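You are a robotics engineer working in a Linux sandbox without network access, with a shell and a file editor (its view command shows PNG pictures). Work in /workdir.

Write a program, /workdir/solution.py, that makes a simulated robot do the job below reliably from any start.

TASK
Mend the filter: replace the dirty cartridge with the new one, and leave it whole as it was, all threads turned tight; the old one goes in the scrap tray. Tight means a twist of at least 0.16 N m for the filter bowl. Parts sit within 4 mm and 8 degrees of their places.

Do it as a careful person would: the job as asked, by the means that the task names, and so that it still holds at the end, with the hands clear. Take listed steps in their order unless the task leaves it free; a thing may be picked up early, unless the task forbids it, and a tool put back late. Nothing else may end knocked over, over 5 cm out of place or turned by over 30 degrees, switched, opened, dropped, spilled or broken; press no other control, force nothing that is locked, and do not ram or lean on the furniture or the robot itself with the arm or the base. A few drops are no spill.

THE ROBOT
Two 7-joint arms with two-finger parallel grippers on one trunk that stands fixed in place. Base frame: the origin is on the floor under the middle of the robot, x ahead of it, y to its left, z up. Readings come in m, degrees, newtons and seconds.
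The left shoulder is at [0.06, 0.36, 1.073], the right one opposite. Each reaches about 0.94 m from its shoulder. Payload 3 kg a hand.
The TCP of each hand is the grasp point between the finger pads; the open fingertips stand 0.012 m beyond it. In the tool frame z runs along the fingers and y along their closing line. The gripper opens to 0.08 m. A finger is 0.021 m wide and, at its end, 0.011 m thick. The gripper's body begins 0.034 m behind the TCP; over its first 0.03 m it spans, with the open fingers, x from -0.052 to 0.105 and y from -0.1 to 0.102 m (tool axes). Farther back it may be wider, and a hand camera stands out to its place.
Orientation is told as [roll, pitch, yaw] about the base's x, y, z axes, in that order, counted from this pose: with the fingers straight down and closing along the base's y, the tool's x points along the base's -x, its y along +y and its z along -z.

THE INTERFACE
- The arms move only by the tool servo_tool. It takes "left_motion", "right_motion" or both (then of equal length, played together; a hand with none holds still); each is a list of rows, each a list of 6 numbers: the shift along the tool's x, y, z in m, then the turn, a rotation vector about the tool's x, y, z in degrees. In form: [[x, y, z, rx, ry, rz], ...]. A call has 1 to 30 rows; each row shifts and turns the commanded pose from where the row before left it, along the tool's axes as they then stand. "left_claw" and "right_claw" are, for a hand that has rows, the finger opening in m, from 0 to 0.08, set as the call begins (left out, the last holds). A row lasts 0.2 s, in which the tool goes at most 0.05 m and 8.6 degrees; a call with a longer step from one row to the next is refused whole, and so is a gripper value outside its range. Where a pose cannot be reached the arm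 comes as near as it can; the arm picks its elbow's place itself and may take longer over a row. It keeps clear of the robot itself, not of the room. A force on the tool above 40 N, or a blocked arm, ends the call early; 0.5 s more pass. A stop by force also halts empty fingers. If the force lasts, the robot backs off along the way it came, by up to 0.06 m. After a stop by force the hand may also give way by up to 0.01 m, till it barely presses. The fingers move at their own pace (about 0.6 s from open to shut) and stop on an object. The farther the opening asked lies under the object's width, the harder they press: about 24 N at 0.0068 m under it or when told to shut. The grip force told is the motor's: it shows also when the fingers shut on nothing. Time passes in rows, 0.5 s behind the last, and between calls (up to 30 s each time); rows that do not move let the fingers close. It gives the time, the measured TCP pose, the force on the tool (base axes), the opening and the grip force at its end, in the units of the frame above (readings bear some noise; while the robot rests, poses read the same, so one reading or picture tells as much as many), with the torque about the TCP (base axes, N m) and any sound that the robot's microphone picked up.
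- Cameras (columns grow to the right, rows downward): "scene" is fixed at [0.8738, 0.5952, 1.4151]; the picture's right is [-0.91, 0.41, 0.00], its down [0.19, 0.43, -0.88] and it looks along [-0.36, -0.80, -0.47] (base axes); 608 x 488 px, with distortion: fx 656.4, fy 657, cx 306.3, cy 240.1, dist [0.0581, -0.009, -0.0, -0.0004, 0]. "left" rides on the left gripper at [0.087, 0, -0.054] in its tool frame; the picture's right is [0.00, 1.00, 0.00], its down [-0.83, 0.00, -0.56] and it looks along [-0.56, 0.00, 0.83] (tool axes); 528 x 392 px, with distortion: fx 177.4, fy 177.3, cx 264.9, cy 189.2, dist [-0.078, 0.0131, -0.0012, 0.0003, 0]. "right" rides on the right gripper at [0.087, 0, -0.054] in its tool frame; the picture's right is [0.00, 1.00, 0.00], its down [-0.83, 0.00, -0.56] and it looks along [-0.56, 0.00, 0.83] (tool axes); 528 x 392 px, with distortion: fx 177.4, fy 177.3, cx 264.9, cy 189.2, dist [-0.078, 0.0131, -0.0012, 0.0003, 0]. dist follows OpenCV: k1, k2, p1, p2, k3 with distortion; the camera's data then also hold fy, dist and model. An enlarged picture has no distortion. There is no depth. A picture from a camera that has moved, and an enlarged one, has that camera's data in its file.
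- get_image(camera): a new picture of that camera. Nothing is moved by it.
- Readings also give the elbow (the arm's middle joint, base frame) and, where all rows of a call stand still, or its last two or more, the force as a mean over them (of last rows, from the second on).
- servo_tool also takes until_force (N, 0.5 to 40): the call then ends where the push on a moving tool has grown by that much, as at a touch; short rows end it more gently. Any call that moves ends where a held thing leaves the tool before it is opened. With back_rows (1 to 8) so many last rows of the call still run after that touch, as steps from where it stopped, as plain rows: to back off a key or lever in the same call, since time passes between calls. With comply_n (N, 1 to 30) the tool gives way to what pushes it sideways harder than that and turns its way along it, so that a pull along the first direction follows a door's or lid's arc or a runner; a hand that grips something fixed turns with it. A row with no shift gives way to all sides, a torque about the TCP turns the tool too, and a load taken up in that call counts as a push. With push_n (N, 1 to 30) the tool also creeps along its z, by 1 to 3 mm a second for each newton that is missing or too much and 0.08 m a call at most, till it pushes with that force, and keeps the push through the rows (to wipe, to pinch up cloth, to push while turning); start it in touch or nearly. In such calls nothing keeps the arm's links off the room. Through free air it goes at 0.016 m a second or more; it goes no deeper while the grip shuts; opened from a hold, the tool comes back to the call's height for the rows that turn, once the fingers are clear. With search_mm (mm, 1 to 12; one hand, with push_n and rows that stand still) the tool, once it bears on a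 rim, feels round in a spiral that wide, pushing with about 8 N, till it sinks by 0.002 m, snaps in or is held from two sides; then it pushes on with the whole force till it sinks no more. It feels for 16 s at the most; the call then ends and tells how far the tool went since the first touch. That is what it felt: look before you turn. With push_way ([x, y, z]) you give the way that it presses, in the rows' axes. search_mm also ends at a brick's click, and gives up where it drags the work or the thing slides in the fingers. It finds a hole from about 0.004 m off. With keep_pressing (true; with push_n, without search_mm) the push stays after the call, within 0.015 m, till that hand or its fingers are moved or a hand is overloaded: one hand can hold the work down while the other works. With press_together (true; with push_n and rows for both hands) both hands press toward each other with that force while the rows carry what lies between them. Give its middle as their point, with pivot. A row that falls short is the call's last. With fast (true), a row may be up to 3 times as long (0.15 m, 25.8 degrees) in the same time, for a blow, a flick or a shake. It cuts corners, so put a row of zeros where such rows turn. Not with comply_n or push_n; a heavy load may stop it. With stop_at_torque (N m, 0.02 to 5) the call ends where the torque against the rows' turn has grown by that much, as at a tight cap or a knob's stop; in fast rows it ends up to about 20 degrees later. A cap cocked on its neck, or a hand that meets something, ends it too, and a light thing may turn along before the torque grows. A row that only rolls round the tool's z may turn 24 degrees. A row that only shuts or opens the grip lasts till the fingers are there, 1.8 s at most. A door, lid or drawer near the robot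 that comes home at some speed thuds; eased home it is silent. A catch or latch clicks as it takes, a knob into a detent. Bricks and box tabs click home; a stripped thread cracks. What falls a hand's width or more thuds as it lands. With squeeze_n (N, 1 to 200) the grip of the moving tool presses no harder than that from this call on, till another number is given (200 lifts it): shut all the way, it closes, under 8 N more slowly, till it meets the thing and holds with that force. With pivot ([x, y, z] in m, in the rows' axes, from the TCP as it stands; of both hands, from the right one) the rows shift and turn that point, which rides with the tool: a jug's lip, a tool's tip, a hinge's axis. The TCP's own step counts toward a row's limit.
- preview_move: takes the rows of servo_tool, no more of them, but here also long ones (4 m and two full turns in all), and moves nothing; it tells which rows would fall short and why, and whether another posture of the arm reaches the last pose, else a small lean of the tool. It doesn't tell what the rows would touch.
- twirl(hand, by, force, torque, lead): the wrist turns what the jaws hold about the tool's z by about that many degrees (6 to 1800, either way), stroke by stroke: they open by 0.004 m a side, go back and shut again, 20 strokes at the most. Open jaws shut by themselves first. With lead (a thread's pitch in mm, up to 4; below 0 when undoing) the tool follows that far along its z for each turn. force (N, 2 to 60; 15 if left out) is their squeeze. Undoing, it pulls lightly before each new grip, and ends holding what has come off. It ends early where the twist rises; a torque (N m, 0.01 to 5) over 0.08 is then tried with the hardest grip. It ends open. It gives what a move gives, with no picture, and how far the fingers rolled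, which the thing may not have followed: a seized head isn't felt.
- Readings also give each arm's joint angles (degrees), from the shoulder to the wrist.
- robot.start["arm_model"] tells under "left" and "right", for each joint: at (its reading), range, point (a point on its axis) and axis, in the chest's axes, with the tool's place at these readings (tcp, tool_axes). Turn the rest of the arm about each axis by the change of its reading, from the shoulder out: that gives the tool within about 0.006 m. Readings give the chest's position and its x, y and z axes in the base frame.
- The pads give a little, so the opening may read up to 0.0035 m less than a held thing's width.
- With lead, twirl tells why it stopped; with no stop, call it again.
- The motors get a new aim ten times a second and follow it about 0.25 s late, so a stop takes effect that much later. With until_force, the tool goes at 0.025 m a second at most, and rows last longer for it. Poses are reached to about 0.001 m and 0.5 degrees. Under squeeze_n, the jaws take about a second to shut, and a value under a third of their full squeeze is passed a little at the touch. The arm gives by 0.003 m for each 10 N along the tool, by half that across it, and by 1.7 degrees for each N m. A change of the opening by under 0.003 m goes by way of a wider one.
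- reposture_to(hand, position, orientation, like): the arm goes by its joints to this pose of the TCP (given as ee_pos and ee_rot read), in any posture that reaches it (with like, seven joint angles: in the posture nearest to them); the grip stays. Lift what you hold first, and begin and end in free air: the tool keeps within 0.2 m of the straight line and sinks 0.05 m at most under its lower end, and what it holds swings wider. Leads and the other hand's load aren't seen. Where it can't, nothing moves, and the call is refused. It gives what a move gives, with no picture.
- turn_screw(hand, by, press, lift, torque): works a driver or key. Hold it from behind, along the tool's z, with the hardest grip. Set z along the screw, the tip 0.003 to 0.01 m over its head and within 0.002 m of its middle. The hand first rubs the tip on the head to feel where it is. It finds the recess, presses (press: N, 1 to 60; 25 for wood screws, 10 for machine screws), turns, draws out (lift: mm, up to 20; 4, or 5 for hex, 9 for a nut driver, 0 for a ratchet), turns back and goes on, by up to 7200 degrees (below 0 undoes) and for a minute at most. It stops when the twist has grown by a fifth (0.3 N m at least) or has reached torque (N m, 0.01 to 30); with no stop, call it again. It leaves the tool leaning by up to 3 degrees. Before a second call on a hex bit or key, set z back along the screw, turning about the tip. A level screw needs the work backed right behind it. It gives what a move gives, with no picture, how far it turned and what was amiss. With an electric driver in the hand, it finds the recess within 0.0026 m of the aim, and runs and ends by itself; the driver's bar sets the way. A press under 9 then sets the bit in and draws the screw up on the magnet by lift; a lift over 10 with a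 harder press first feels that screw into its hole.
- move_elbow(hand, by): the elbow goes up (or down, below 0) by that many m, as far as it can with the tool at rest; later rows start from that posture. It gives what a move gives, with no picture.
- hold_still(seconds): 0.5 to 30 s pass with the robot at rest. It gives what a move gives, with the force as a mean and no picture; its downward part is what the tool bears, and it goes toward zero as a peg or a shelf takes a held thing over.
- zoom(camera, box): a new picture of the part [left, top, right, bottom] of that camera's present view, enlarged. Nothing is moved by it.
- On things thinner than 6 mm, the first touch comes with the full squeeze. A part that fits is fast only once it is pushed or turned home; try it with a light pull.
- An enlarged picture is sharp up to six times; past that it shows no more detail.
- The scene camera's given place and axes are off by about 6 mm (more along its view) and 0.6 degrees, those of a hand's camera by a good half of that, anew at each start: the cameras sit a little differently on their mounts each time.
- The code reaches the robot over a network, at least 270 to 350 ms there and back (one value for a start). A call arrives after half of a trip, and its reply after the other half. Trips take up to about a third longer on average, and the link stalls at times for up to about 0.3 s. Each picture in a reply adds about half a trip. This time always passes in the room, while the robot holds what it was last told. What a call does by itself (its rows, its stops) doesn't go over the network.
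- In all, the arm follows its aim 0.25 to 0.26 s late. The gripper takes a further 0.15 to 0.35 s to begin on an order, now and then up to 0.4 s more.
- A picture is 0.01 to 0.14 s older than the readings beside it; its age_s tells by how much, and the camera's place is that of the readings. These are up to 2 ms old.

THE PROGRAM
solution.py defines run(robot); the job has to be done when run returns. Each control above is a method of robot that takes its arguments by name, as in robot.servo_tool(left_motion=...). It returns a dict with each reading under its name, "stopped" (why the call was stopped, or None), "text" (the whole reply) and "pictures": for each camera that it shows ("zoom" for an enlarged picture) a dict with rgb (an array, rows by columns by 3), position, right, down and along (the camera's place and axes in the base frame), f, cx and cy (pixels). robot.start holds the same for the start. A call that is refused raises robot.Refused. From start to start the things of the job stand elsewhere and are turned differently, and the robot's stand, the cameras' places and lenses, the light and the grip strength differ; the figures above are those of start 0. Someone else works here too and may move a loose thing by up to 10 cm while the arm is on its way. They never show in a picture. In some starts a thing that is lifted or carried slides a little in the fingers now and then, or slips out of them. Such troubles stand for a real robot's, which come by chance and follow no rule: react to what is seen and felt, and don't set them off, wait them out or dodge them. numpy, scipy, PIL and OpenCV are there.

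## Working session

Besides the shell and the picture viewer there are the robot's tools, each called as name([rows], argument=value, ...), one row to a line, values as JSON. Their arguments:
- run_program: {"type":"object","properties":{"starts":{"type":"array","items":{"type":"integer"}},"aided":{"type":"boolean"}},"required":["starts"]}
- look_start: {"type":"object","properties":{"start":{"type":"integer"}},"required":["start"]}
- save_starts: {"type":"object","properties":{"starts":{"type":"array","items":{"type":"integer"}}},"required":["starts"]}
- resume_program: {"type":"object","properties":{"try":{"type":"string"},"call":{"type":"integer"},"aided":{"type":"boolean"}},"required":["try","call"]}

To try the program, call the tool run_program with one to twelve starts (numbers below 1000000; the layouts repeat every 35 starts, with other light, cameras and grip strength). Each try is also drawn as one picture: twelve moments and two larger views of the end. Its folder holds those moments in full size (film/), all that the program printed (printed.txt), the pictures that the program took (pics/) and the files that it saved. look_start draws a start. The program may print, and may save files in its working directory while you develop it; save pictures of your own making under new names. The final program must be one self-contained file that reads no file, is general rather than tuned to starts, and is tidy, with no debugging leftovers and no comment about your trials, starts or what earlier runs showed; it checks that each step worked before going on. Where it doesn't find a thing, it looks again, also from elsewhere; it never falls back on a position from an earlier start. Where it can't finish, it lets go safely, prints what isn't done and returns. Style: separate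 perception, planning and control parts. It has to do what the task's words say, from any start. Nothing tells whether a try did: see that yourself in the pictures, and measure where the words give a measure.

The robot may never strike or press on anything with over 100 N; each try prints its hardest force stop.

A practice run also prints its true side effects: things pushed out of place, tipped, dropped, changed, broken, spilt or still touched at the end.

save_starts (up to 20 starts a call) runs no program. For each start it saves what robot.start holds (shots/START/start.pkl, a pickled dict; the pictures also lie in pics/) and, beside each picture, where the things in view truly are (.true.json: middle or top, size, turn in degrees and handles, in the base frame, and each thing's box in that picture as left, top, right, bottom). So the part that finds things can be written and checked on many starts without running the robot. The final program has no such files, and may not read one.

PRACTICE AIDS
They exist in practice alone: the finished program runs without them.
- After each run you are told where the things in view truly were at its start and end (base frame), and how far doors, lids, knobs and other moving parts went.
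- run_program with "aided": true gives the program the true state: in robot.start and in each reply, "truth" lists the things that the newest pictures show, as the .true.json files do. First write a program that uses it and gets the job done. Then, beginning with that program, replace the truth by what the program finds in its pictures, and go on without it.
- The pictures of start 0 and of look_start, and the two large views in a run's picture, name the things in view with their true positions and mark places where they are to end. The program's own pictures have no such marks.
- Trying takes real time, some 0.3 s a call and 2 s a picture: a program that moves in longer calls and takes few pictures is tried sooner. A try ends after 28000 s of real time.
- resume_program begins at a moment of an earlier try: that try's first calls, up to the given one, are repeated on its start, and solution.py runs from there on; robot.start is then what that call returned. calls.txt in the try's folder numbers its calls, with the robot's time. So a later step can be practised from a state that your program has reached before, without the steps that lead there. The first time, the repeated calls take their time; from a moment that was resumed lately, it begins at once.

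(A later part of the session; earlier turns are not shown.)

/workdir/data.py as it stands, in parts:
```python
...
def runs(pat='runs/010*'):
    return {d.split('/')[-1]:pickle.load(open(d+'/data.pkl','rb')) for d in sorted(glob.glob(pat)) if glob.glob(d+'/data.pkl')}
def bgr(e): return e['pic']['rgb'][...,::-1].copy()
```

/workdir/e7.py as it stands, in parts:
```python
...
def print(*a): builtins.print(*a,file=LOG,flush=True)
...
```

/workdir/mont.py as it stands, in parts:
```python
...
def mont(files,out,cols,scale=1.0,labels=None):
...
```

resume_program(try="010_start26", call=88, aided=true)

```text
start 26: the program ran to its end; ended at 151 s after 45 calls; force stops 0; side effects: none; picture: runs/011_start26/film.png
truly, at the start (base frame, m): cartridge middle [0.826, -0.075, 0.872], turned 176.0 degrees; filter bowl middle [0.74, -0.015, 0.91], turned -90.0 degrees; dirty cartridge middle [0.74, -0.015, 0.91], turned -90.0 degrees; scrap top [0.618, 0.087, 0.854], turned -155.0 degrees; blue t-shirt middle [0.632, 0.269, 0.876]; scrap tray middle [0.618, 0.087, 0.861], turned -155.0 degrees
truly, at the end (base frame, m): cartridge middle [0.671, 0.013, 0.865], turned 93.0 degrees; filter bowl middle [0.687, -0.138, 0.876], turned -115.0 degrees; dirty cartridge middle [0.62, 0.087, 0.876], turned -90.0 degrees; scrap top [0.618, 0.088, 0.854], turned -155.0 degrees; scrap tray middle [0.618, 0.088, 0.861], turned -155.0 degrees; blue t-shirt middle [0.632, 0.269, 0.876]
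ach']
0.62 0 [-1.  0.  0.] ['right hand would fall short: row 3, 4 (row 3: the arm is stretched; short by 0.001 m and 9.0 degrees; no clear', 'every row is in reach']
0.62 30 [-0.9 -0.5  0. ] ['right hand would fall short: row 3, 4 (row 3: the arm is stretched; short by 0.001 m and 15.0 degrees; no clea', 'every row is in reach']
0.62 60 [-0.5 -0.9  0. ] ['right hand would fall short: row 3, 4 (row 3: the arm is stretched; short by 0.001 m and 7.0 degrees; no clear', 'every row is in reach']
0.62 90 [-0. -1.  0.] ['every row is in reach', 'every row is in reach']
0.62 120 [ 0.5 -0.9  0. ] ['every row is in reach', 'every row is in reach']
0.62 150 [ 0.9 -0.5  0. ] ['every row is in reach', 'every row is in reach']
0.62 180 [ 1. -0.  0.] ['every row is in reach', 'every row is in reach']
0.62 210 [0.9 0.5 0. ] ['every row is in reach', 'every row is in reach']
0.75 -90 [-0.  1.  0.] ['every row is in reach', 'right hand would fall short: row 3, 4 (row 3: joint 7 at its end (1 is at the shoulder); short by 0.001 m and ']
0.75 -60 [-0.5  0.9  0. ] ['every row is in reach', 'every row is in reach']
0.75 -30 [-0.9  0.5  0. ] ['right hand would fall short: row 3, 4 (row 3: the arm is stretched; short by 0.001 m and 46.0 degrees; no clea', 'every row is in reach']
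0.75 0 [-1.  0.  0.] ['right hand would fall short: row 3, 4 (row 3: the arm is stretched; short by 0.001 m and 50.0 degrees; no clea', 'every row is in reach']
0.75 30 [-0.9 -0.5  0. ] ['right hand would fall short: row 3, 4 (row 3: the arm is stretched; short by 0.001 m and 50.0 degrees; no clea', 'every row is in reach']
0.75 60 [-0.5 -0.9  0. ] ['right hand would fall short: row 3, 4 (row 3: the arm is stretched; short by 0.0 m and 50.0 degrees; no clear ', 'every row is in reach']
0.75 90 [-0. -1.  0.] ['right hand would fall short: row 3, 4 (row 3: the arm is stretched; short by 0.001 m and 45.0 degrees; no clea', 'every row is in reach']
0.75 120 [ 0.5 -0.9  0. ] ['every row is in reach', 'every row is in reach']
0.75 150 [ 0.9 -0.5  0. ] ['every row is in reach', 'right hand would fall short: row 3, 4 (row 3: the arm is stretched; short by 0.001 m and 22.0 degrees; no clea']
0.75 180 [ 1. -0.  0.] ['every row is in reach', 'right hand would fall short: row 3, 4 (row 3: the arm is stretched; short by 0.002 m and 25.0 degrees; no clea']
0.75 210 [0.9 0.5 0. ] ['every row is in reach', 'right hand would fall short: row 3, 4 (row 3: the arm is stretched; short by 0.001 m and 25.0 degrees; no clea']
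```

```bash
cd /workdir; D=$(ls -d runs/* | tail -1); head -12 $D/printed.txt | cut -c1-700
```

```text
x t 137.1 p [0.62, -0.0502, 1.0003] [0.0, -0.1, 30.1] F [0.5, 1.1, 0.0] T [0.0, 0.0, 0.0] op 0.0799 0.1 j [16.3, 20.0, 14.1, 102.9, -5.7, 57.7, 2.5] stop None
{'stopped': None, 'text': 'every row is in reach', 'every row is in reach': '', 'truth': [{'name': 'cartridge', 'centre': [0.671, 0.013, 0.865], 'size': [0.031, 0.029, 0.044], 'yaw': 93.0, 'tilt': 90, 'foot_top_z': [0.844, 0.886]}, {'name': 'filter bowl', 'centre': [0.687, -0.138, 0.876], 'size': [0.053, 0.053, 0.06], 'yaw': -115.0, 'tilt': 92, 'foot_top_z': [0.839, 0.913]}, {'name': 'dirty cartridge', 'centre': [0.62, 0.087, 0.876], 'size': [0.031, 0.029, 0.044], 'yaw': -90.0, 'tilt': 0, 'foot_top_z': [0.854, 0.898]}, {'name': 'scrap', 'top': [0.618, 0.088, 0.854], 'size': [0.114, 0.094], 'yaw': -155.0}, {'name': 'scrap tray', 'centre': [0.618, 0.088, 0.861], 'size': [0.12, 0.1, 0.022], 'ya
0.62 -90 [-0.  1.  0.] ['every row is in reach', 'every row is in reach']
0.62 -60 [-0.5  0.9  0. ] ['every row is in reach', 'every row is in reach']
0.62 -30 [-0.9  0.5  0. ] ['every row is in reach', 'every row is in reach']
0.62 0 [-1.  0.  0.] ['right hand would fall short: row 3, 4 (row 3: the arm is stretched; short by 0.001 m and 9.0 degrees; no clear', 'every row is in reach']
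0.62 30 [-0.9 -0.5  0. ] ['right hand would fall short: row 3, 4 (row 3: the arm is stretched; short by 0.001 m and 15.0 degrees; no clea', 'every row is in reach']
0.62 60 [-0.5 -0.9  0. ] ['right hand would fall short: row 3, 4 (row 3: the arm is stretched; short by 0.001 m and 7.0 degrees; no clear', 'every row is in reach']
0.62 90 [-0. -1.  0.] ['every row is in reach', 'every row is in reach']
0.62 120 [ 0.5 -0.9  0. ] ['every row is in reach', 'every row is in reach']
0.62 150 [ 0.9 -0.5  0. ] ['every row is in reach', 'every row is in reach']
0.62 180 [ 1. -0.  0.] ['every row is in reach', 'every row is in reach']
```

```bash
cd /workdir && ls && cat lib0.py && cat e7.py && cat data.py top.py mont.py
```

```text
data.py
e1.py
e2.py
e3.py
e4.py
e5.py
e6.py
e7.py
e8.py
lib0.py
mk.sh
mont.py
pics
runs
shots
solution.py
start0
summ.py
top.py
v
import numpy as np, cv2, pickle
from scipy.spatial.transform import Rotation as Rot
R0=np.diag([-1.,1,-1])
def rmat(rpy): return Rot.from_euler('xyz',rpy,degrees=True).as_matrix()@R0
def project(pic,P):
    P=np.atleast_2d(P)-pic['position']
    Q=np.stack([P@pic['right'],P@pic['down'],P@pic['along']],1)
    K=np.array([[pic['f'],0,pic['cx']],[0,pic.get('fy',pic['f']),pic['cy']],[0,0,1]])
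    return cv2.projectPoints(Q,np.zeros(3),np.zeros(3),K,np.array(pic.get('dist',np.zeros(5)),float))[0][:,0]
class Arm:
    def __init__(s,robot,side):
        s.robot=robot;s.side=side;s.upd(robot.start);s.sync()
    def upd(s,r):
        s.r=r;s.p=np.array(r[s.side+'_ee_pos']);s.R=rmat(r[s.side+'_ee_rot'])
        return r
    def sync(s): s.cp=s.p.copy();s.cR=s.R.copy()
    def hold(s,t=0.5): return s.upd(s.robot.hold_still(seconds=t))
    def log(s,tag):
        r=s.r;k=s.side
        print(tag,'t',r['clock'],'p',r[k+'_ee_pos'],r[k+'_ee_rot'],'F',r[k+'_ft_force'],'T',r[k+'_ft_torque'],'op',r[k+'_opening'],r[k+'_finger_force'],'j',r[k+'_joint angles'],'stop',r['stopped'])
    def rows(s,p,R,step=0.04,ang=8):
        dR=Rot.from_matrix(s.cR.T@R).as_rotvec(degrees=True)
        n=max(1,int(np.ceil(max(np.linalg.norm(p-s.cp)/step,np.linalg.norm(dR)/ang))))
        out=[];Rc=s.cR
        for i in range(n):
            out.append([*(Rc.T@(p-s.cp)/n),*(dR/n)])
            Rc=Rc@Rot.from_rotvec(dR/n,degrees=True).as_matrix()
        return [[float(v) for v in r] for r in out]
    def servo(s,rows,claw=None,**k):
        a={s.side+'_motion':rows}
        if claw is not None:a[s.side+'_claw']=claw
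        s.upd(s.robot.servo_tool(**a,**k))
        if s.r['stopped'] or any(x in k for x in ('push_n','comply_n')): s.sync()
        else:
            for r in rows:
                s.cp=s.cp+s.cR@np.array(r[:3]);s.cR=s.cR@Rot.from_rotvec(r[3:],degrees=True).as_matrix()
        return s.r
    def go(s,p,rpy=None,step=0.04,claw=None,**k):
        R=s.cR if rpy is None else rmat(rpy)
        rows=s.rows(np.array(p,float),R,step)
        for i in range(0,len(rows),30):
            s.servo(rows[i:i+30],claw,**k)
            if s.r['stopped']:break
        return s.r
def zoom_at(robot,cam,pic,P,half):
    u,v=project(pic,P)[0]
    h,w=pic['rgb'].shape[:2]
    return robot.zoom(camera=cam,box=[int(max(0,u-half)),int(max(0,v-half)),int(min(w,u+half)),int(min(h,v+half))])

def truth(r):
    return {t['name']:t for t in r.get('truth',[])}
def tprint(r,names=('filter bowl','dirty cartridge','cartridge')):
    T=truth(r)
    print('    ',[(n,T[n]['centre'],T[n]['yaw'],T[n]['tilt']) for n in names if n in T])
def extra(r):
    return [l for l in r['text'].split('\n') if not l.startswith(('left_','right_','chest','clock'))]
Z=[[0.]*6]
def fine(A,p,rpy=None,tol=0.0005,n=3,**k):
    p=np.array(p,float)
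    A.go(p,rpy,**k)
    for i in range(n):
        e=p-A.p
        if np.linalg.norm(e)<tol:break
        A.go(A.cp+e*0.8);A.log('  fine')
def twirl(A,**k):
    A.upd(A.robot.twirl(hand=A.side,**k));A.sync();A.log('twirl');print(extra(A.r));tprint(A.r)
def hand_zoom(A,P,half):
    r=A.robot.get_image(camera=A.side);pic=r['pictures'][A.side];tprint(r)
    return zoom_at(A.robot,A.side,pic,P,half)
import math
DATA=[]
import builtins
LOG=open('log.txt','w')
def print(*a): builtins.print(*a,file=LOG,flush=True)
class Stop(Exception):pass
SH={'left':np.array([0.06,0.36,1.073]),'right':np.array([0.06,-0.36,1.073])}
def pose(side,p,yaw,lean=0):
    d=np.array(p)[:2]-SH[side][:2];d/=np.linalg.norm(d)
    return Rot.from_rotvec(np.array([d[1],-d[0],0])*lean,degrees=True).as_matrix()@rmat([0,0,yaw])
def wrist(side,p,lean):
    r=np.linalg.norm(np.array(p)[:2]-SH[side][:2]);a=math.radians(lean)
    return math.hypot(r-0.207*math.sin(a)-0.088*math.cos(a),p[2]-1.073+0.207*math.cos(a)-0.088*math.sin(a))
class H(Arm):
    T={};held=None
    def upd(s,r):
        super().upd(r)
        T=truth(r)
        for n,t in T.items():
            if n in s.T and 'centre' in t and n!=s.held and np.linalg.norm(np.subtract(t['centre'],s.T[n]['centre']))>0.004: print('   MOVED',n,s.T[n]['centre'],t['centre'],t.get('tilt'),t.get('yaw'),'t',r['clock'],'tcp',s.p)
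        s.T.update(T)
        if s.held and s.held in T:
            o=s.R.T@(np.array(T[s.held]['centre'])-s.p)*1000;tl=T[s.held]['tilt']
            if s.off is None or np.linalg.norm(o-s.off[0])>1.6 or abs(tl-s.off[1])>1:
                print('   INHAND',s.held,o.round(1),'tilt',tl,'t',r['clock'],'tcp',s.p,'op',r[s.side+'_opening']);s.off=(o,tl)
        e=[x for x in extra(r) if 'allow' not in x and 'as much as was asked' not in x and 'has an f' not in x and x]
        if e:print('   TEXT',r['clock'],e)
        if 'out of reach' in r['text']: raise Stop()
        if s.held and r[s.side+'_opening']<0.02:
            s.held=None;s.hold(2);s.scene('lost');s.snap('lost');print('LOST',{k:(v.get('centre'),v.get('tilt'),v.get('yaw')) for k,v in s.T.items()});raise Stop()
        return r
    def servo(s,rows,claw=None,**k):
        cR=s.cR
        r=super().servo(rows,claw,**k)
        if r['stopped'] and not np.any(np.abs(np.array(rows)[:,3:])>0.05): s.cR=cR
        return r
    def goR(s,p,R=None,step=0.03,claw=None,**k):
        if R is not None:
            def yw(R):
                y=Rot.from_matrix(R@R0).as_euler('xyz',degrees=True)[2]
                return (y+110)%360-110 if s.side=='right' else (y+250)%360-250
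            if abs(yw(R)-yw(s.cR))>150: s.goR(s.cp,rmat([0,0,(yw(R)+yw(s.cR))/2]))
        rows=s.rows(np.array(p,float),s.cR if R is None else R,step)
        for i in range(0,len(rows),30):
            s.servo(rows[i:i+30],claw,**k)
            if s.r['stopped']:break
    def fine(s,p,R=None,**k):
        s.goR(p,R,**k)
        for i in range(3):
            e=p-s.p
            if np.linalg.norm(e[:2])<0.0007 and abs(e[2])<0.0015:break
            s.goR(s.cp+e*0.7)
    def c(s,n):return np.array(s.T[n]['centre'])
    def snap(s,tag,P=None,half=0.035):
        if P is None: r=s.robot.get_image(camera=s.side);pic=r['pictures'][s.side];s.full=pic
        else:
            cam=s.p+s.R@np.array([0.087,0,-0.054])
            base=dict(robot_start['pictures'][s.side]);R0_=rmat(robot_start[s.side+'_ee_rot'])
            for k in ('right','down','along'):base[k]=s.R@R0_.T@base[k]
            base['position']=cam
            h=max(33,base['f']*half/np.linalg.norm(P-cam))
            r=zoom_at(s.robot,s.side,base,P,h);pic=r['pictures']['zoom']
        for n,t in truth(r).items(): s.T[n]=t
        DATA.append(dict(tag=tag,pic=pic,p=s.p.copy(),R=s.R.copy(),truth={k:dict(v) for k,v in s.T.items()},side=s.side,held=s.held,op=s.r[s.side+'_opening']))
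    def scene(s,tag):
        r=s.robot.get_image(camera='scene');s.T.update(truth(r))
        DATA.append(dict(tag=tag,pic=r['pictures']['scene'],truth={k:dict(v) for k,v in s.T.items()},side='scene'))
    def grab(s,n):
        s.servo(Z,claw=0.0,squeeze_n=200);s.held=n;s.off=None;s.servo(Z);s.log('grab '+n)
    def drop(s,w):
        s.held=None;s.servo(Z,claw=w)
    def roll(s,deg,lead=0.0,step=15,tail=0,**k):
        n=int(np.ceil(abs(deg)/step))
        s.servo([[0,0,lead*deg/360/n,0,0,deg/n]]*n+Z*tail,**k)
    def down(s,z,f=4):
        s.goR(np.array([*s.cp[:2],z]),step=0.003,until_force=f);s.log('down')
def up(p,z):return np.array([p[0],p[1],z])
def run(robot):
    global robot_start;robot_start=robot.start
    try: job(robot)
    except Stop: builtins.print('STOPPED')
    finally: pickle.dump(DATA,open('data.pkl','wb'))
def job(robot):
    T=truth(robot.start)
    b=np.array(T['filter bowl']['centre']);c=np.array(T['cartridge']['centre']);tr=np.array(T['scrap tray']['centre'])
    side=min(SH,key=lambda k:max(wrist(k,up(b,0.98),0),wrist(k,up(c,0.95),12)))
    sg=1 if side=='right' else -1
    A=H(robot,side);O=Arm(robot,'left' if side=='right' else 'right')
    print(side,wrist(side,up(b,0.98),0),wrist(side,up(c,0.95),0))
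    O.go([0.40,0.45*sg,1.2]);A.upd(O.r)
    A.goR(np.array([b[0]-0.06,b[1],1.08]),rmat([0,0,0]));A.log('survey');A.snap('survey');A.scene('scene0')
    lo,hi=(-35,150) if side=='right' else (-150,35)
    for y in (hi,(lo+hi)/2,lo):
        A.goR(up(b,0.975),rmat([0,0,y]));A.servo(Z);A.log('cal');A.snap('cal',up(b,0.932))
    A.fine(up(b,0.917))
    for i in range(5):
        A.servo(Z,claw=0.0,squeeze_n=200)
        A.roll(-185,0.002,tail=3);A.log('undo')
        if i>=3:
            z=A.cp.copy();A.goR(A.cp+[0,0,0.005],until_force=6,step=0.002);A.log('pull')
            if not A.r['stopped']:break
        A.servo(Z,claw=0.068);A.roll(185,step=20)
    A.held='filter bowl';A.off=None
    A.goR(up(b,0.98),step=0.01);A.log('lifted');A.snap('bowl_in_hand',A.p+[0,0,-0.025],0.045)
    best=None;c=A.c('cartridge');tr=A.c('scrap tray')
    for dx in np.arange(-0.2,0.1,0.01):
        for dy in np.arange(-0.1,0.13,0.01):
            q=b+[dx,dy,0]
            m=min(np.hypot(dx,dy)-0.065,np.linalg.norm((q-c)[:2])-0.03,np.linalg.norm((q-tr)[:2])-0.07,0.075)
            if wrist(side,up(q,0.98),0)>0.705:continue
            sc=m-0.05*np.hypot(dx,dy)
            if best is None or sc>best[0]:best=(sc,q)
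    park=best[1];print('park',park,best[0])
    def yaw_for(p):
        d=p-b;y=math.degrees(math.atan2(d[1],d[0]))
        return min((y+k*180 for k in range(-2,3)),key=lambda v:abs(v-sg*30))
    yp=yaw_for(park)
    A.goR(up(park,0.98),rmat([0,0,yp]));A.goR(up(park,0.897));A.snap('bowl_in_hand',A.p+[0,0,-0.025],0.045);A.down(0.87);A.drop(0.08);gz=A.p[2]
    A.goR(up(park,0.98));A.goR(up(b,0.975),rmat([0,0,0]),claw=0.06);A.snap('dirty',up(b,0.932))
    A.fine(up(b,0.918));A.grab('dirty cartridge');A.goR(up(b,0.95),step=0.01);A.snap('dirty_in_hand',A.p+[0,0,0.005],0.035)
    A.goR(up(b,0.965));A.snap('to_tray');tr=A.c('scrap tray')
    A.goR(up(tr,0.965));A.snap('tray');tr=A.c('scrap tray');A.goR(up(tr,0.895));A.down(0.87);A.drop(0.05);A.goR(up(tr,0.965))
    A.snap('after_tray')
    for k in range(3):
        c=A.c('cartridge');lean=next(l for l in range(0,40,3) if wrist(side,up(c,0.95),l)<0.705)
        R=pose(side,c,yaw_for(c),lean);print('lean',lean,'yaw',yaw_for(c))
        A.goR(up(c,0.965),R,claw=0.06);A.goR(up(c,0.935));A.snap('new',up(c,0.885))
        if np.linalg.norm(A.c('cartridge')-c)<0.003:break
    A.fine(up(c,0.88));A.grab('cartridge');A.goR(up(c,0.9),step=0.01);A.goR(up(c,0.955));A.snap('new_in_hand',A.p+[0,0,0.005],0.035)
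    A.goR(up(b,0.955));A.snap('new_in_hand',A.p+[0,0,0.005],0.035)
    A.goR(up(b,0.955),rmat([0,0,yaw_for(c)]));o=A.c('cartridge')-A.p
    A.fine(up(b-o,0.94));A.down(0.905);A.drop(0.05);A.goR(up(b,0.975));A.snap('seated',up(b,0.932))
    for k in range(3):
        q=A.c('filter bowl')
        A.goR(up(q,0.975),rmat([0,0,yp]),claw=0.08);A.goR(up(q,0.94));A.snap('bowl',up(q,0.87),0.05)
        if np.linalg.norm(A.c('filter bowl')-q)<0.003:break
    A.fine(up(q,gz));A.grab('filter bowl');A.goR(up(q,0.91),step=0.01);A.goR(up(q,0.98));A.goR(up(b,0.98),rmat([0,0,hi-20]));A.snap('bowl_in_hand',A.p+[0,0,-0.025],0.045)
    o=A.c('filter bowl')-A.p
    A.fine(up(b-o,0.932),step=0.01);A.down(0.91);A.held=None
    y=hi-20
    for i in range(6):
        A.roll(lo-y if 0 else y-lo,0.002,step=8,stop_at_torque=0.15);A.log('screw');tprint(A.r,['filter bowl'])
        if A.r['stopped']:break
        A.servo(Z,claw=0.068);A.roll(lo-hi,step=20);y=hi;A.servo(Z,claw=0.0)
    for i in range(6):
        A.roll(3,tail=6);A.log('tight');tprint(A.r,['filter bowl'])
        if A.r[side+'_ft_torque'][2]>0.25:break
    A.drop(0.08);A.goR(up(b,0.975),rmat([0,0,0]));A.snap('end',up(b,0.915),0.045)
    A.goR(np.array([b[0]-0.1,b[1],1.08]));A.snap('survey_end')
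import pickle,glob,numpy as np,cv2
from mont import mont
def runs(pat='runs/010*'):
    return {d.split('/')[-1]:pickle.load(open(d+'/data.pkl','rb')) for d in sorted(glob.glob(pat)) if glob.glob(d+'/data.pkl')}
def bgr(e): return e['pic']['rgb'][...,::-1].copy()
import pickle,json,numpy as np,cv2
from lib0 import project
from mont import mont
def load(s):
    st=pickle.load(open(f'shots/{s}/start.pkl','rb'));T={}
    for c in ['scene','left','right']:
        for t in json.load(open(f'shots/{s}/pics/000_{c}.true.json'))['things']: T.setdefault(t['name'],t)
    return st,T
def top(pic,c,z,half=0.35,res=0.0015):
    g=np.arange(-half,half,res);X,Y=np.meshgrid(c[0]-g,c[1]-g,indexing='ij')
    P=np.stack([X,Y,np.full_like(X,z)],-1).reshape(-1,3)
    uv=project(pic,P).reshape(*X.shape,2).astype(np.float32)
    return cv2.remap(pic['rgb'],uv[...,0],uv[...,1],cv2.INTER_LINEAR)[...,::-1].copy()
if __name__=='__main__':
    ims=[];lab=[]
    for s in [3,16,26,30]:
        st,T=load(s)
        for c in ['scene','left','right']:
            ims.append(top(st['pictures'][c],T['filter bowl']['centre'],0.85));lab.append(f'{s} {c}')
    mont(ims,'v/a.png',3,1,lab)
import sys,cv2,numpy as np
def mont(files,out,cols,scale=1.0,labels=None):
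    ims=[cv2.imread(f) if isinstance(f,str) else f for f in files]
    h=max(i.shape[0] for i in ims); w=max(i.shape[1] for i in ims)
    rows=(len(ims)+cols-1)//cols
    M=np.zeros((rows*h,cols*w,3),np.uint8)
    for k,i in enumerate(ims):
        i=i.copy()
        lab=labels[k] if labels else (files[k][-28:] if isinstance(files[k],str) else str(k))
        cv2.putText(i,str(lab),(3,14),cv2.FONT_HERSHEY_SIMPLEX,0.5,(0,255,255),1)
        M[(k//cols)*h:(k//cols)*h+i.shape[0],(k%cols)*w:(k%cols)*w+i.shape[1]]=i
    if scale!=1: M=cv2.resize(M,None,fx=scale,fy=scale,interpolation=cv2.INTER_AREA if scale<1 else cv2.INTER_CUBIC)
    cv2.imwrite(out,M)
if __name__=='__main__':
    mont(sys.argv[4:],sys.argv[1],int(sys.argv[2]),float(sys.argv[3]))
```

```bash
cd /workdir && cat > /tmp/a.py <<'E'
import sys;sys.path.insert(0,'/workdir')
from data import *
R=runs()
D=R['010_start1']
print([e['tag'] for e in D])
e=D[0];print({k:(v if k!='rgb' else v.shape) for k,v in e['pic'].items()})
print({k:(v if k!='rgb' else v.shape) for k,v in D[2]['pic'].items()})
print(e['truth'])
ims=[cv2.resize(bgr(e),(400,300)) for e in D];mont(ims,'v/a.png',5,1,[e['tag'] for e in D])
E
python /tmp/a.py; cat runs/010_start1/log.txt | cut -c1-260 | head -50
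```

```text
['survey', 'scene0', 'cal', 'cal', 'cal', 'bowl_in_hand', 'bowl_in_hand', 'dirty', 'dirty_in_hand', 'to_tray', 'tray', 'after_tray', 'new', 'new_in_hand', 'new_in_hand', 'seated', 'bowl', 'bowl_in_hand', 'end', 'survey_end']
{'position': array([ 0.4944, -0.0141,  1.1325]), 'right': array([-8.e-04,  1.e+00,  7.e-04]), 'down': array([8.271e-01, 3.000e-04, 5.620e-01]), 'along': array([ 0.562 ,  0.001 , -0.8271]), 'f': 177.4, 'cx': 264.9, 'cy': 189.2, 'fy': 177.3, 'dist': array([-0.078 ,  0.0131, -0.0012,  0.0003,  0.    ]), 'model': 'radial', 'age_s': 0.056, 'rgb': (392, 528, 3)}
{'position': array([ 0.7142, -0.0577,  1.0282]), 'right': array([-0.5044, -0.8635, -0.0039]), 'down': array([-0.714 ,  0.4144,  0.5643]), 'along': array([-0.4857,  0.2874, -0.8256]), 'f': 721.3, 'cx': 263.7, 'cy': 98.9, 'age_s': 0.03, 'rgb': (393, 528, 3)}
{'cartridge': {'name': 'cartridge', 'centre': [0.434, 0.1, 0.872], 'size': [0.031, 0.029, 0.044], 'yaw': -12.0, 'tilt': 0, 'foot_top_z': [0.85, 0.894]}, 'filter bowl': {'name': 'filter bowl', 'centre': [0.64, -0.015, 0.91], 'size': [0.053, 0.053, 0.06], 'yaw': -90.0, 'tilt': 0, 'foot_top_z': [0.88, 0.94]}, 'dirty cartridge': {'name': 'dirty cartridge', 'centre': [0.64, -0.015, 0.91], 'size': [0.031, 0.029, 0.044], 'yaw': -90.0, 'tilt': 0, 'foot_top_z': [0.888, 0.932]}, 'scrap': {'name': 'scrap', 'top': [0.493, -0.054, 0.854], 'size': [0.114, 0.094], 'yaw': -20.0}, 'blue t-shirt': {'name': 'blue t-shirt', 'centre': [0.532, 0.269, 0.876], 'corners': [[0.633, 0.178, 0.858], [0.566, 0.379, 0.858], [0.421, 0.304, 0.855], [0.47, 0.19, 0.881]], 'top_z': 0.923}, 'scrap tray': {'name': 'scrap tray', 'centre': [0.493, -0.054, 0.861], 'size': [0.12, 0.1, 0.022], 'yaw': -20.0, 'tilt': 0, 'foot_top_z': [0.85, 0.872]}, 'cup pallet': {'name': 'cup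 pallet', 'centre': [0.75, 0.445, 0.875], 'size': [0.203, 0.213, 0.051], 'yaw': -90.0, 'tilt': 0, 'foot_top_z': [0.85, 0.901]}}
right 0.5978219441740616 0.5117945642621137
survey t 5.5 p [0.5816, -0.0148, 1.0791] [-0.1, 0.0, -0.1] F [0.3, -0.5, 1.0] T [-0.02, -0.03, 0.02] op 0.0799 0.1 j [18.8, 13.7, 16.2, 100.0, -4.2, 67.0, 36.3] stop None
cal t 12.5 p [0.64, -0.0143, 0.9748] [-0.2, -0.1, 149.7] F [-0.4, -0.1, -0.5] T [0.0, -0.02, 0.0] op 0.0799 0.1 j [3.9, 31.1, 32.0, 94.5, -18.3, 59.6, -108.1] stop None
cal t 17.5 p [0.6395, -0.0153, 0.9762] [0.2, -0.2, 57.5] F [-1.6, 0.0, 0.9] T [-0.02, -0.01, -0.04] op 0.0799 0.1 j [16.1, 28.0, 17.2, 95.0, -9.0, 58.3, -21.4] stop None
cal t 22.5 p [0.6397, -0.0146, 0.9751] [0.2, 0.1, -35.0] F [0.6, 0.6, 0.0] T [-0.03, 0.0, 0.0] op 0.0799 0.1 j [28.3, 27.1, 2.8, 95.2, -1.3, 57.6, 66.5] stop None
undo t 30.6 p [0.6402, -0.0152, 0.918] [0.2, 0.2, 150.1] F [3.2, -0.7, -0.8] T [-0.07, 0.03, -0.04] op 0.0492 40.0 j [2.3, 36.5, 33.7, 96.2, -24.1, 54.8, -105.1] stop None
undo t 41.1 p [0.6405, -0.0154, 0.9197] [0.2, 0.3, 150.0] F [0.5, -4.2, -0.4] T [0.04, 0.08, 0.03] op 0.0486 39.6 j [1.6, 36.7, 34.6, 96.1, -24.9, 55.1, -104.6] stop None
undo t 51.7 p [0.6402, -0.015, 0.9212] [0.0, 0.0, 150.0] F [1.7, -0.5, 0.2] T [0.02, -0.02, 0.07] op 0.048 40.1 j [2.3, 36.2, 33.6, 96.2, -23.6, 54.8, -105.3] stop None
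undo t 62.2 p [0.6405, -0.0152, 0.9227] [0.2, 0.1, 149.9] F [-0.3, 0.2, -0.3] T [0.02, -0.02, 0.01] op 0.0486 39.8 j [1.9, 36.3, 34.3, 95.9, -24.1, 55.3, -104.9] stop None
   MOVED filter bowl [0.64, -0.015, 0.914] [0.639, -0.014, 0.919] 0 -70.0 t 63.6 tcp [ 0.6395 -0.0148  0.9279]
pull t 63.6 p [0.6395, -0.0148, 0.9279] [0.1, 0.1, 149.9] F [0.1, -0.3, 0.5] T [-0.01, 0.05, 0.01] op 0.0486 39.7 j [1.7, 35.8, 34.5, 96.0, -23.8, 55.7, -105.0] stop None
   INHAND filter bowl [-0.4 -0.1  8.6] tilt 0 t 65.7 tcp [ 0.6393 -0.0153  0.9816] op 0.0486
lifted t 65.7 p [0.6393, -0.0153, 0.9816] [0.2, 0.1, 149.9] F [0.1, 0.8, -1.3] T [0.01, -0.03, 0.02] op 0.0486 40.2 j [0.6, 31.8, 36.3, 94.0, -21.0, 61.3, -106.7] stop None
park [0.54  0.085 0.91 ] 0.06792893218813453
down t 77.7 p [0.5401, 0.0859, 0.8885] [0.0, -0.2, -45.3] F [0.7, 0.8, -1.2] T [0.03, 0.02, 0.0] op 0.0486 39.8 j [35.9, 31.1, 7.8, 102.9, -5.8, 46.3, 91.8] stop stopped in row 6 (right hand): the force on the tool changed by as much as was asked; the commande
   INHAND dirty cartridge [-0.4 -0.5  8. ] tilt 0 t 89.1 tcp [ 0.6396 -0.0155  0.918 ] op 0.0299
grab dirty cartridge t 89.1 p [0.6396, -0.0155, 0.918] [0.0, 0.1, -0.3] F [-0.9, 0.1, -0.2] T [-0.01, 0.01, 0.02] op 0.0299 40.0 j [21.3, 31.8, 10.9, 97.2, -7.2, 51.7, 35.3] stop None
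down t 99.5 p [0.4922, -0.054, 0.8838] [0.0, 0.1, -0.3] F [-0.3, -0.4, 0.5] T [-0.02, -0.01, 0.0] op 0.0299 40.2 j [21.9, 14.3, 13.1, 131.5, -5.5, 34.8, 39.4] stop stopped in row 7 (right hand): the force on the tool changed by as much as was asked; the comman
lean 0 yaw -29.17254501836001
   INHAND cartridge [0.4 0.4 7.4] tilt 0 t 112.7 tcp [0.4342 0.0995 0.8794] op 0.03
grab cartridge t 112.7 p [0.4342, 0.0995, 0.8794] [-0.1, -0.1, -29.4] F [-0.7, 0.3, -0.5] T [-0.01, 0.04, -0.01] op 0.03 39.9 j [35.5, 23.7, 15.7, 117.9, -9.9, 39.7, 87.0] stop None
down t 125.2 p [0.6414, -0.0147, 0.918] [-0.1, -0.1, -29.4] F [0.7, 1.3, -0.1] T [-0.02, 0.05, 0.02] op 0.0298 40.1 j [22.5, 32.0, 9.6, 96.7, -6.6, 51.9, 64.1] stop stopped in row 10 (right hand): the force on the tool changed by as much as was asked; the comm
   INHAND filter bowl [ 0.6 -0.3  7.6] tilt 0 t 137.8 tcp [0.5406 0.0848 0.8876] op 0.049
grab filter bowl t 137.8 p [0.5406, 0.0848, 0.8876] [-0.1, 0.1, -45.1] F [0.1, -0.3, -0.7] T [0.01, 0.01, 0.02] op 0.049 40.8 j [34.0, 31.3, 9.6, 102.9, -6.7, 46.4, 92.0] stop None
down t 152.6 p [0.6399, -0.0148, 0.9221] [0.0, 0.1, 129.4] F [0.3, -0.4, -0.5] T [0.08, 0.03, -0.04] op 0.0484 38.7 j [3.3, 35.7, 32.4, 96.3, -22.7, 54.7, -85.2] stop stopped in row 5 (right hand): the force on the tool changed by as much as was asked; the com
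screw t 157.7 p [0.6404, -0.0153, 0.9213] [0.0, 0.1, -35.4] F [0.7, -1.2, -5.4] T [0.02, -0.05, -0.05] op 0.0484 38.9 j [27.5, 31.2, 3.7, 97.0, -2.3, 51.9, 67.5] stop None
     [('filter bowl', [0.64, -0.015, 0.913], 102.0, 0)]
screw t 171.0 p [0.6399, -0.0147, 0.9216] [0.0, 0.0, -35.4] F [-0.4, -0.4, -2.3] T [0.04, -0.06, 0.0] op 0.0483 39.8 j [28.6, 31.1, 2.5, 97.1, -1.6, 51.8, 67.1] stop None
     [('filter bowl', [0.64, -0.015, 0.912], -82.0, 0)]
screw t 184.0 p [0.64, -0.0148, 0.9216] [0.2, 0.2, -35.5] F [-0.3, 0.5, -0.9] T [0.0, -0.02, -0.03] op 0.049 39.5 j [27.9, 31.1, 3.2, 97.1, -1.8, 51.7, 67.3] stop None
     [('filter bowl', [0.64, -0.015, 0.911], 93.0, 0)]
   TEXT 195.8 ['stopped in row 24 (right hand): the torque grew by the amount asked; the commanded pose is now the measured one']
screw t 195.8 p [0.6405, -0.0152, 0.9213] [0.1, 0.1, -21.4] F [-0.4, -0.4, -0.2] T [-0.01, 0.05, -0.06] op 0.0492 40.2 j [26.8, 31.3, 4.5, 97.0, -2.8, 51.8, 53.8] stop stopped in row 24 (right hand): the torque grew by the amount asked; the commanded pose is n
     [('filter bowl', [0.64, -0.015, 0.91], -78.0, 0)]
tight t 198.0 p [0.6405, -0.0152, 0.9213] [0.1, 0.1, -24.0] F [0.3, -0.2, 0.4] T [-0.01, 0.0, 0.17] op 0.0492 39.8 j [27.2, 31.2, 4.1, 97.0, -2.5, 51.8, 56.2] stop None
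     [('filter bowl', [0.64, -0.015, 0.91], -80.0, 0)]
tight t 200.3 p [0.6405, -0.0152, 0.9212] [0.1, 0.1, -27.0] F [-0.6, -0.4, 0.2] T [0.01, -0.04, 0.24] op 0.0492 39.7 j [27.6, 31.2, 3.5, 97.0, -2.2, 51.7, 59.0] stop None
     [('filter bowl', [0.64, -0.015, 0.91], -84.0, 0)]
tight t 203.4 p [0.6405, -0.0153, 0.9212] [0.1, 0.1, -30.1] F [-0.3, 0.3, 0.0] T [-0.02, -0.02, 0.18] op 0.0492 39.8 j [28.1, 31.2, 3.0, 97.1, -1.8, 51.7, 61.9] stop None
     [('filter bowl', [0.64, -0.015, 0.91], -87.0, 0)]
tight t 206.4 p [0.6405, -0.0153, 0.9212] [0.1, 0.1, -32.9] F [-0.4, -0.3, -0.8] T [-0.03, 0.0, 0.3] op 0.0492 40.1 j [28.5, 31.2, 2.5, 97.1, -1.5, 51.7, 64.5] stop None
     [('filter bowl', [0.64, -0.015, 0.91], -89.0, 0)]
```

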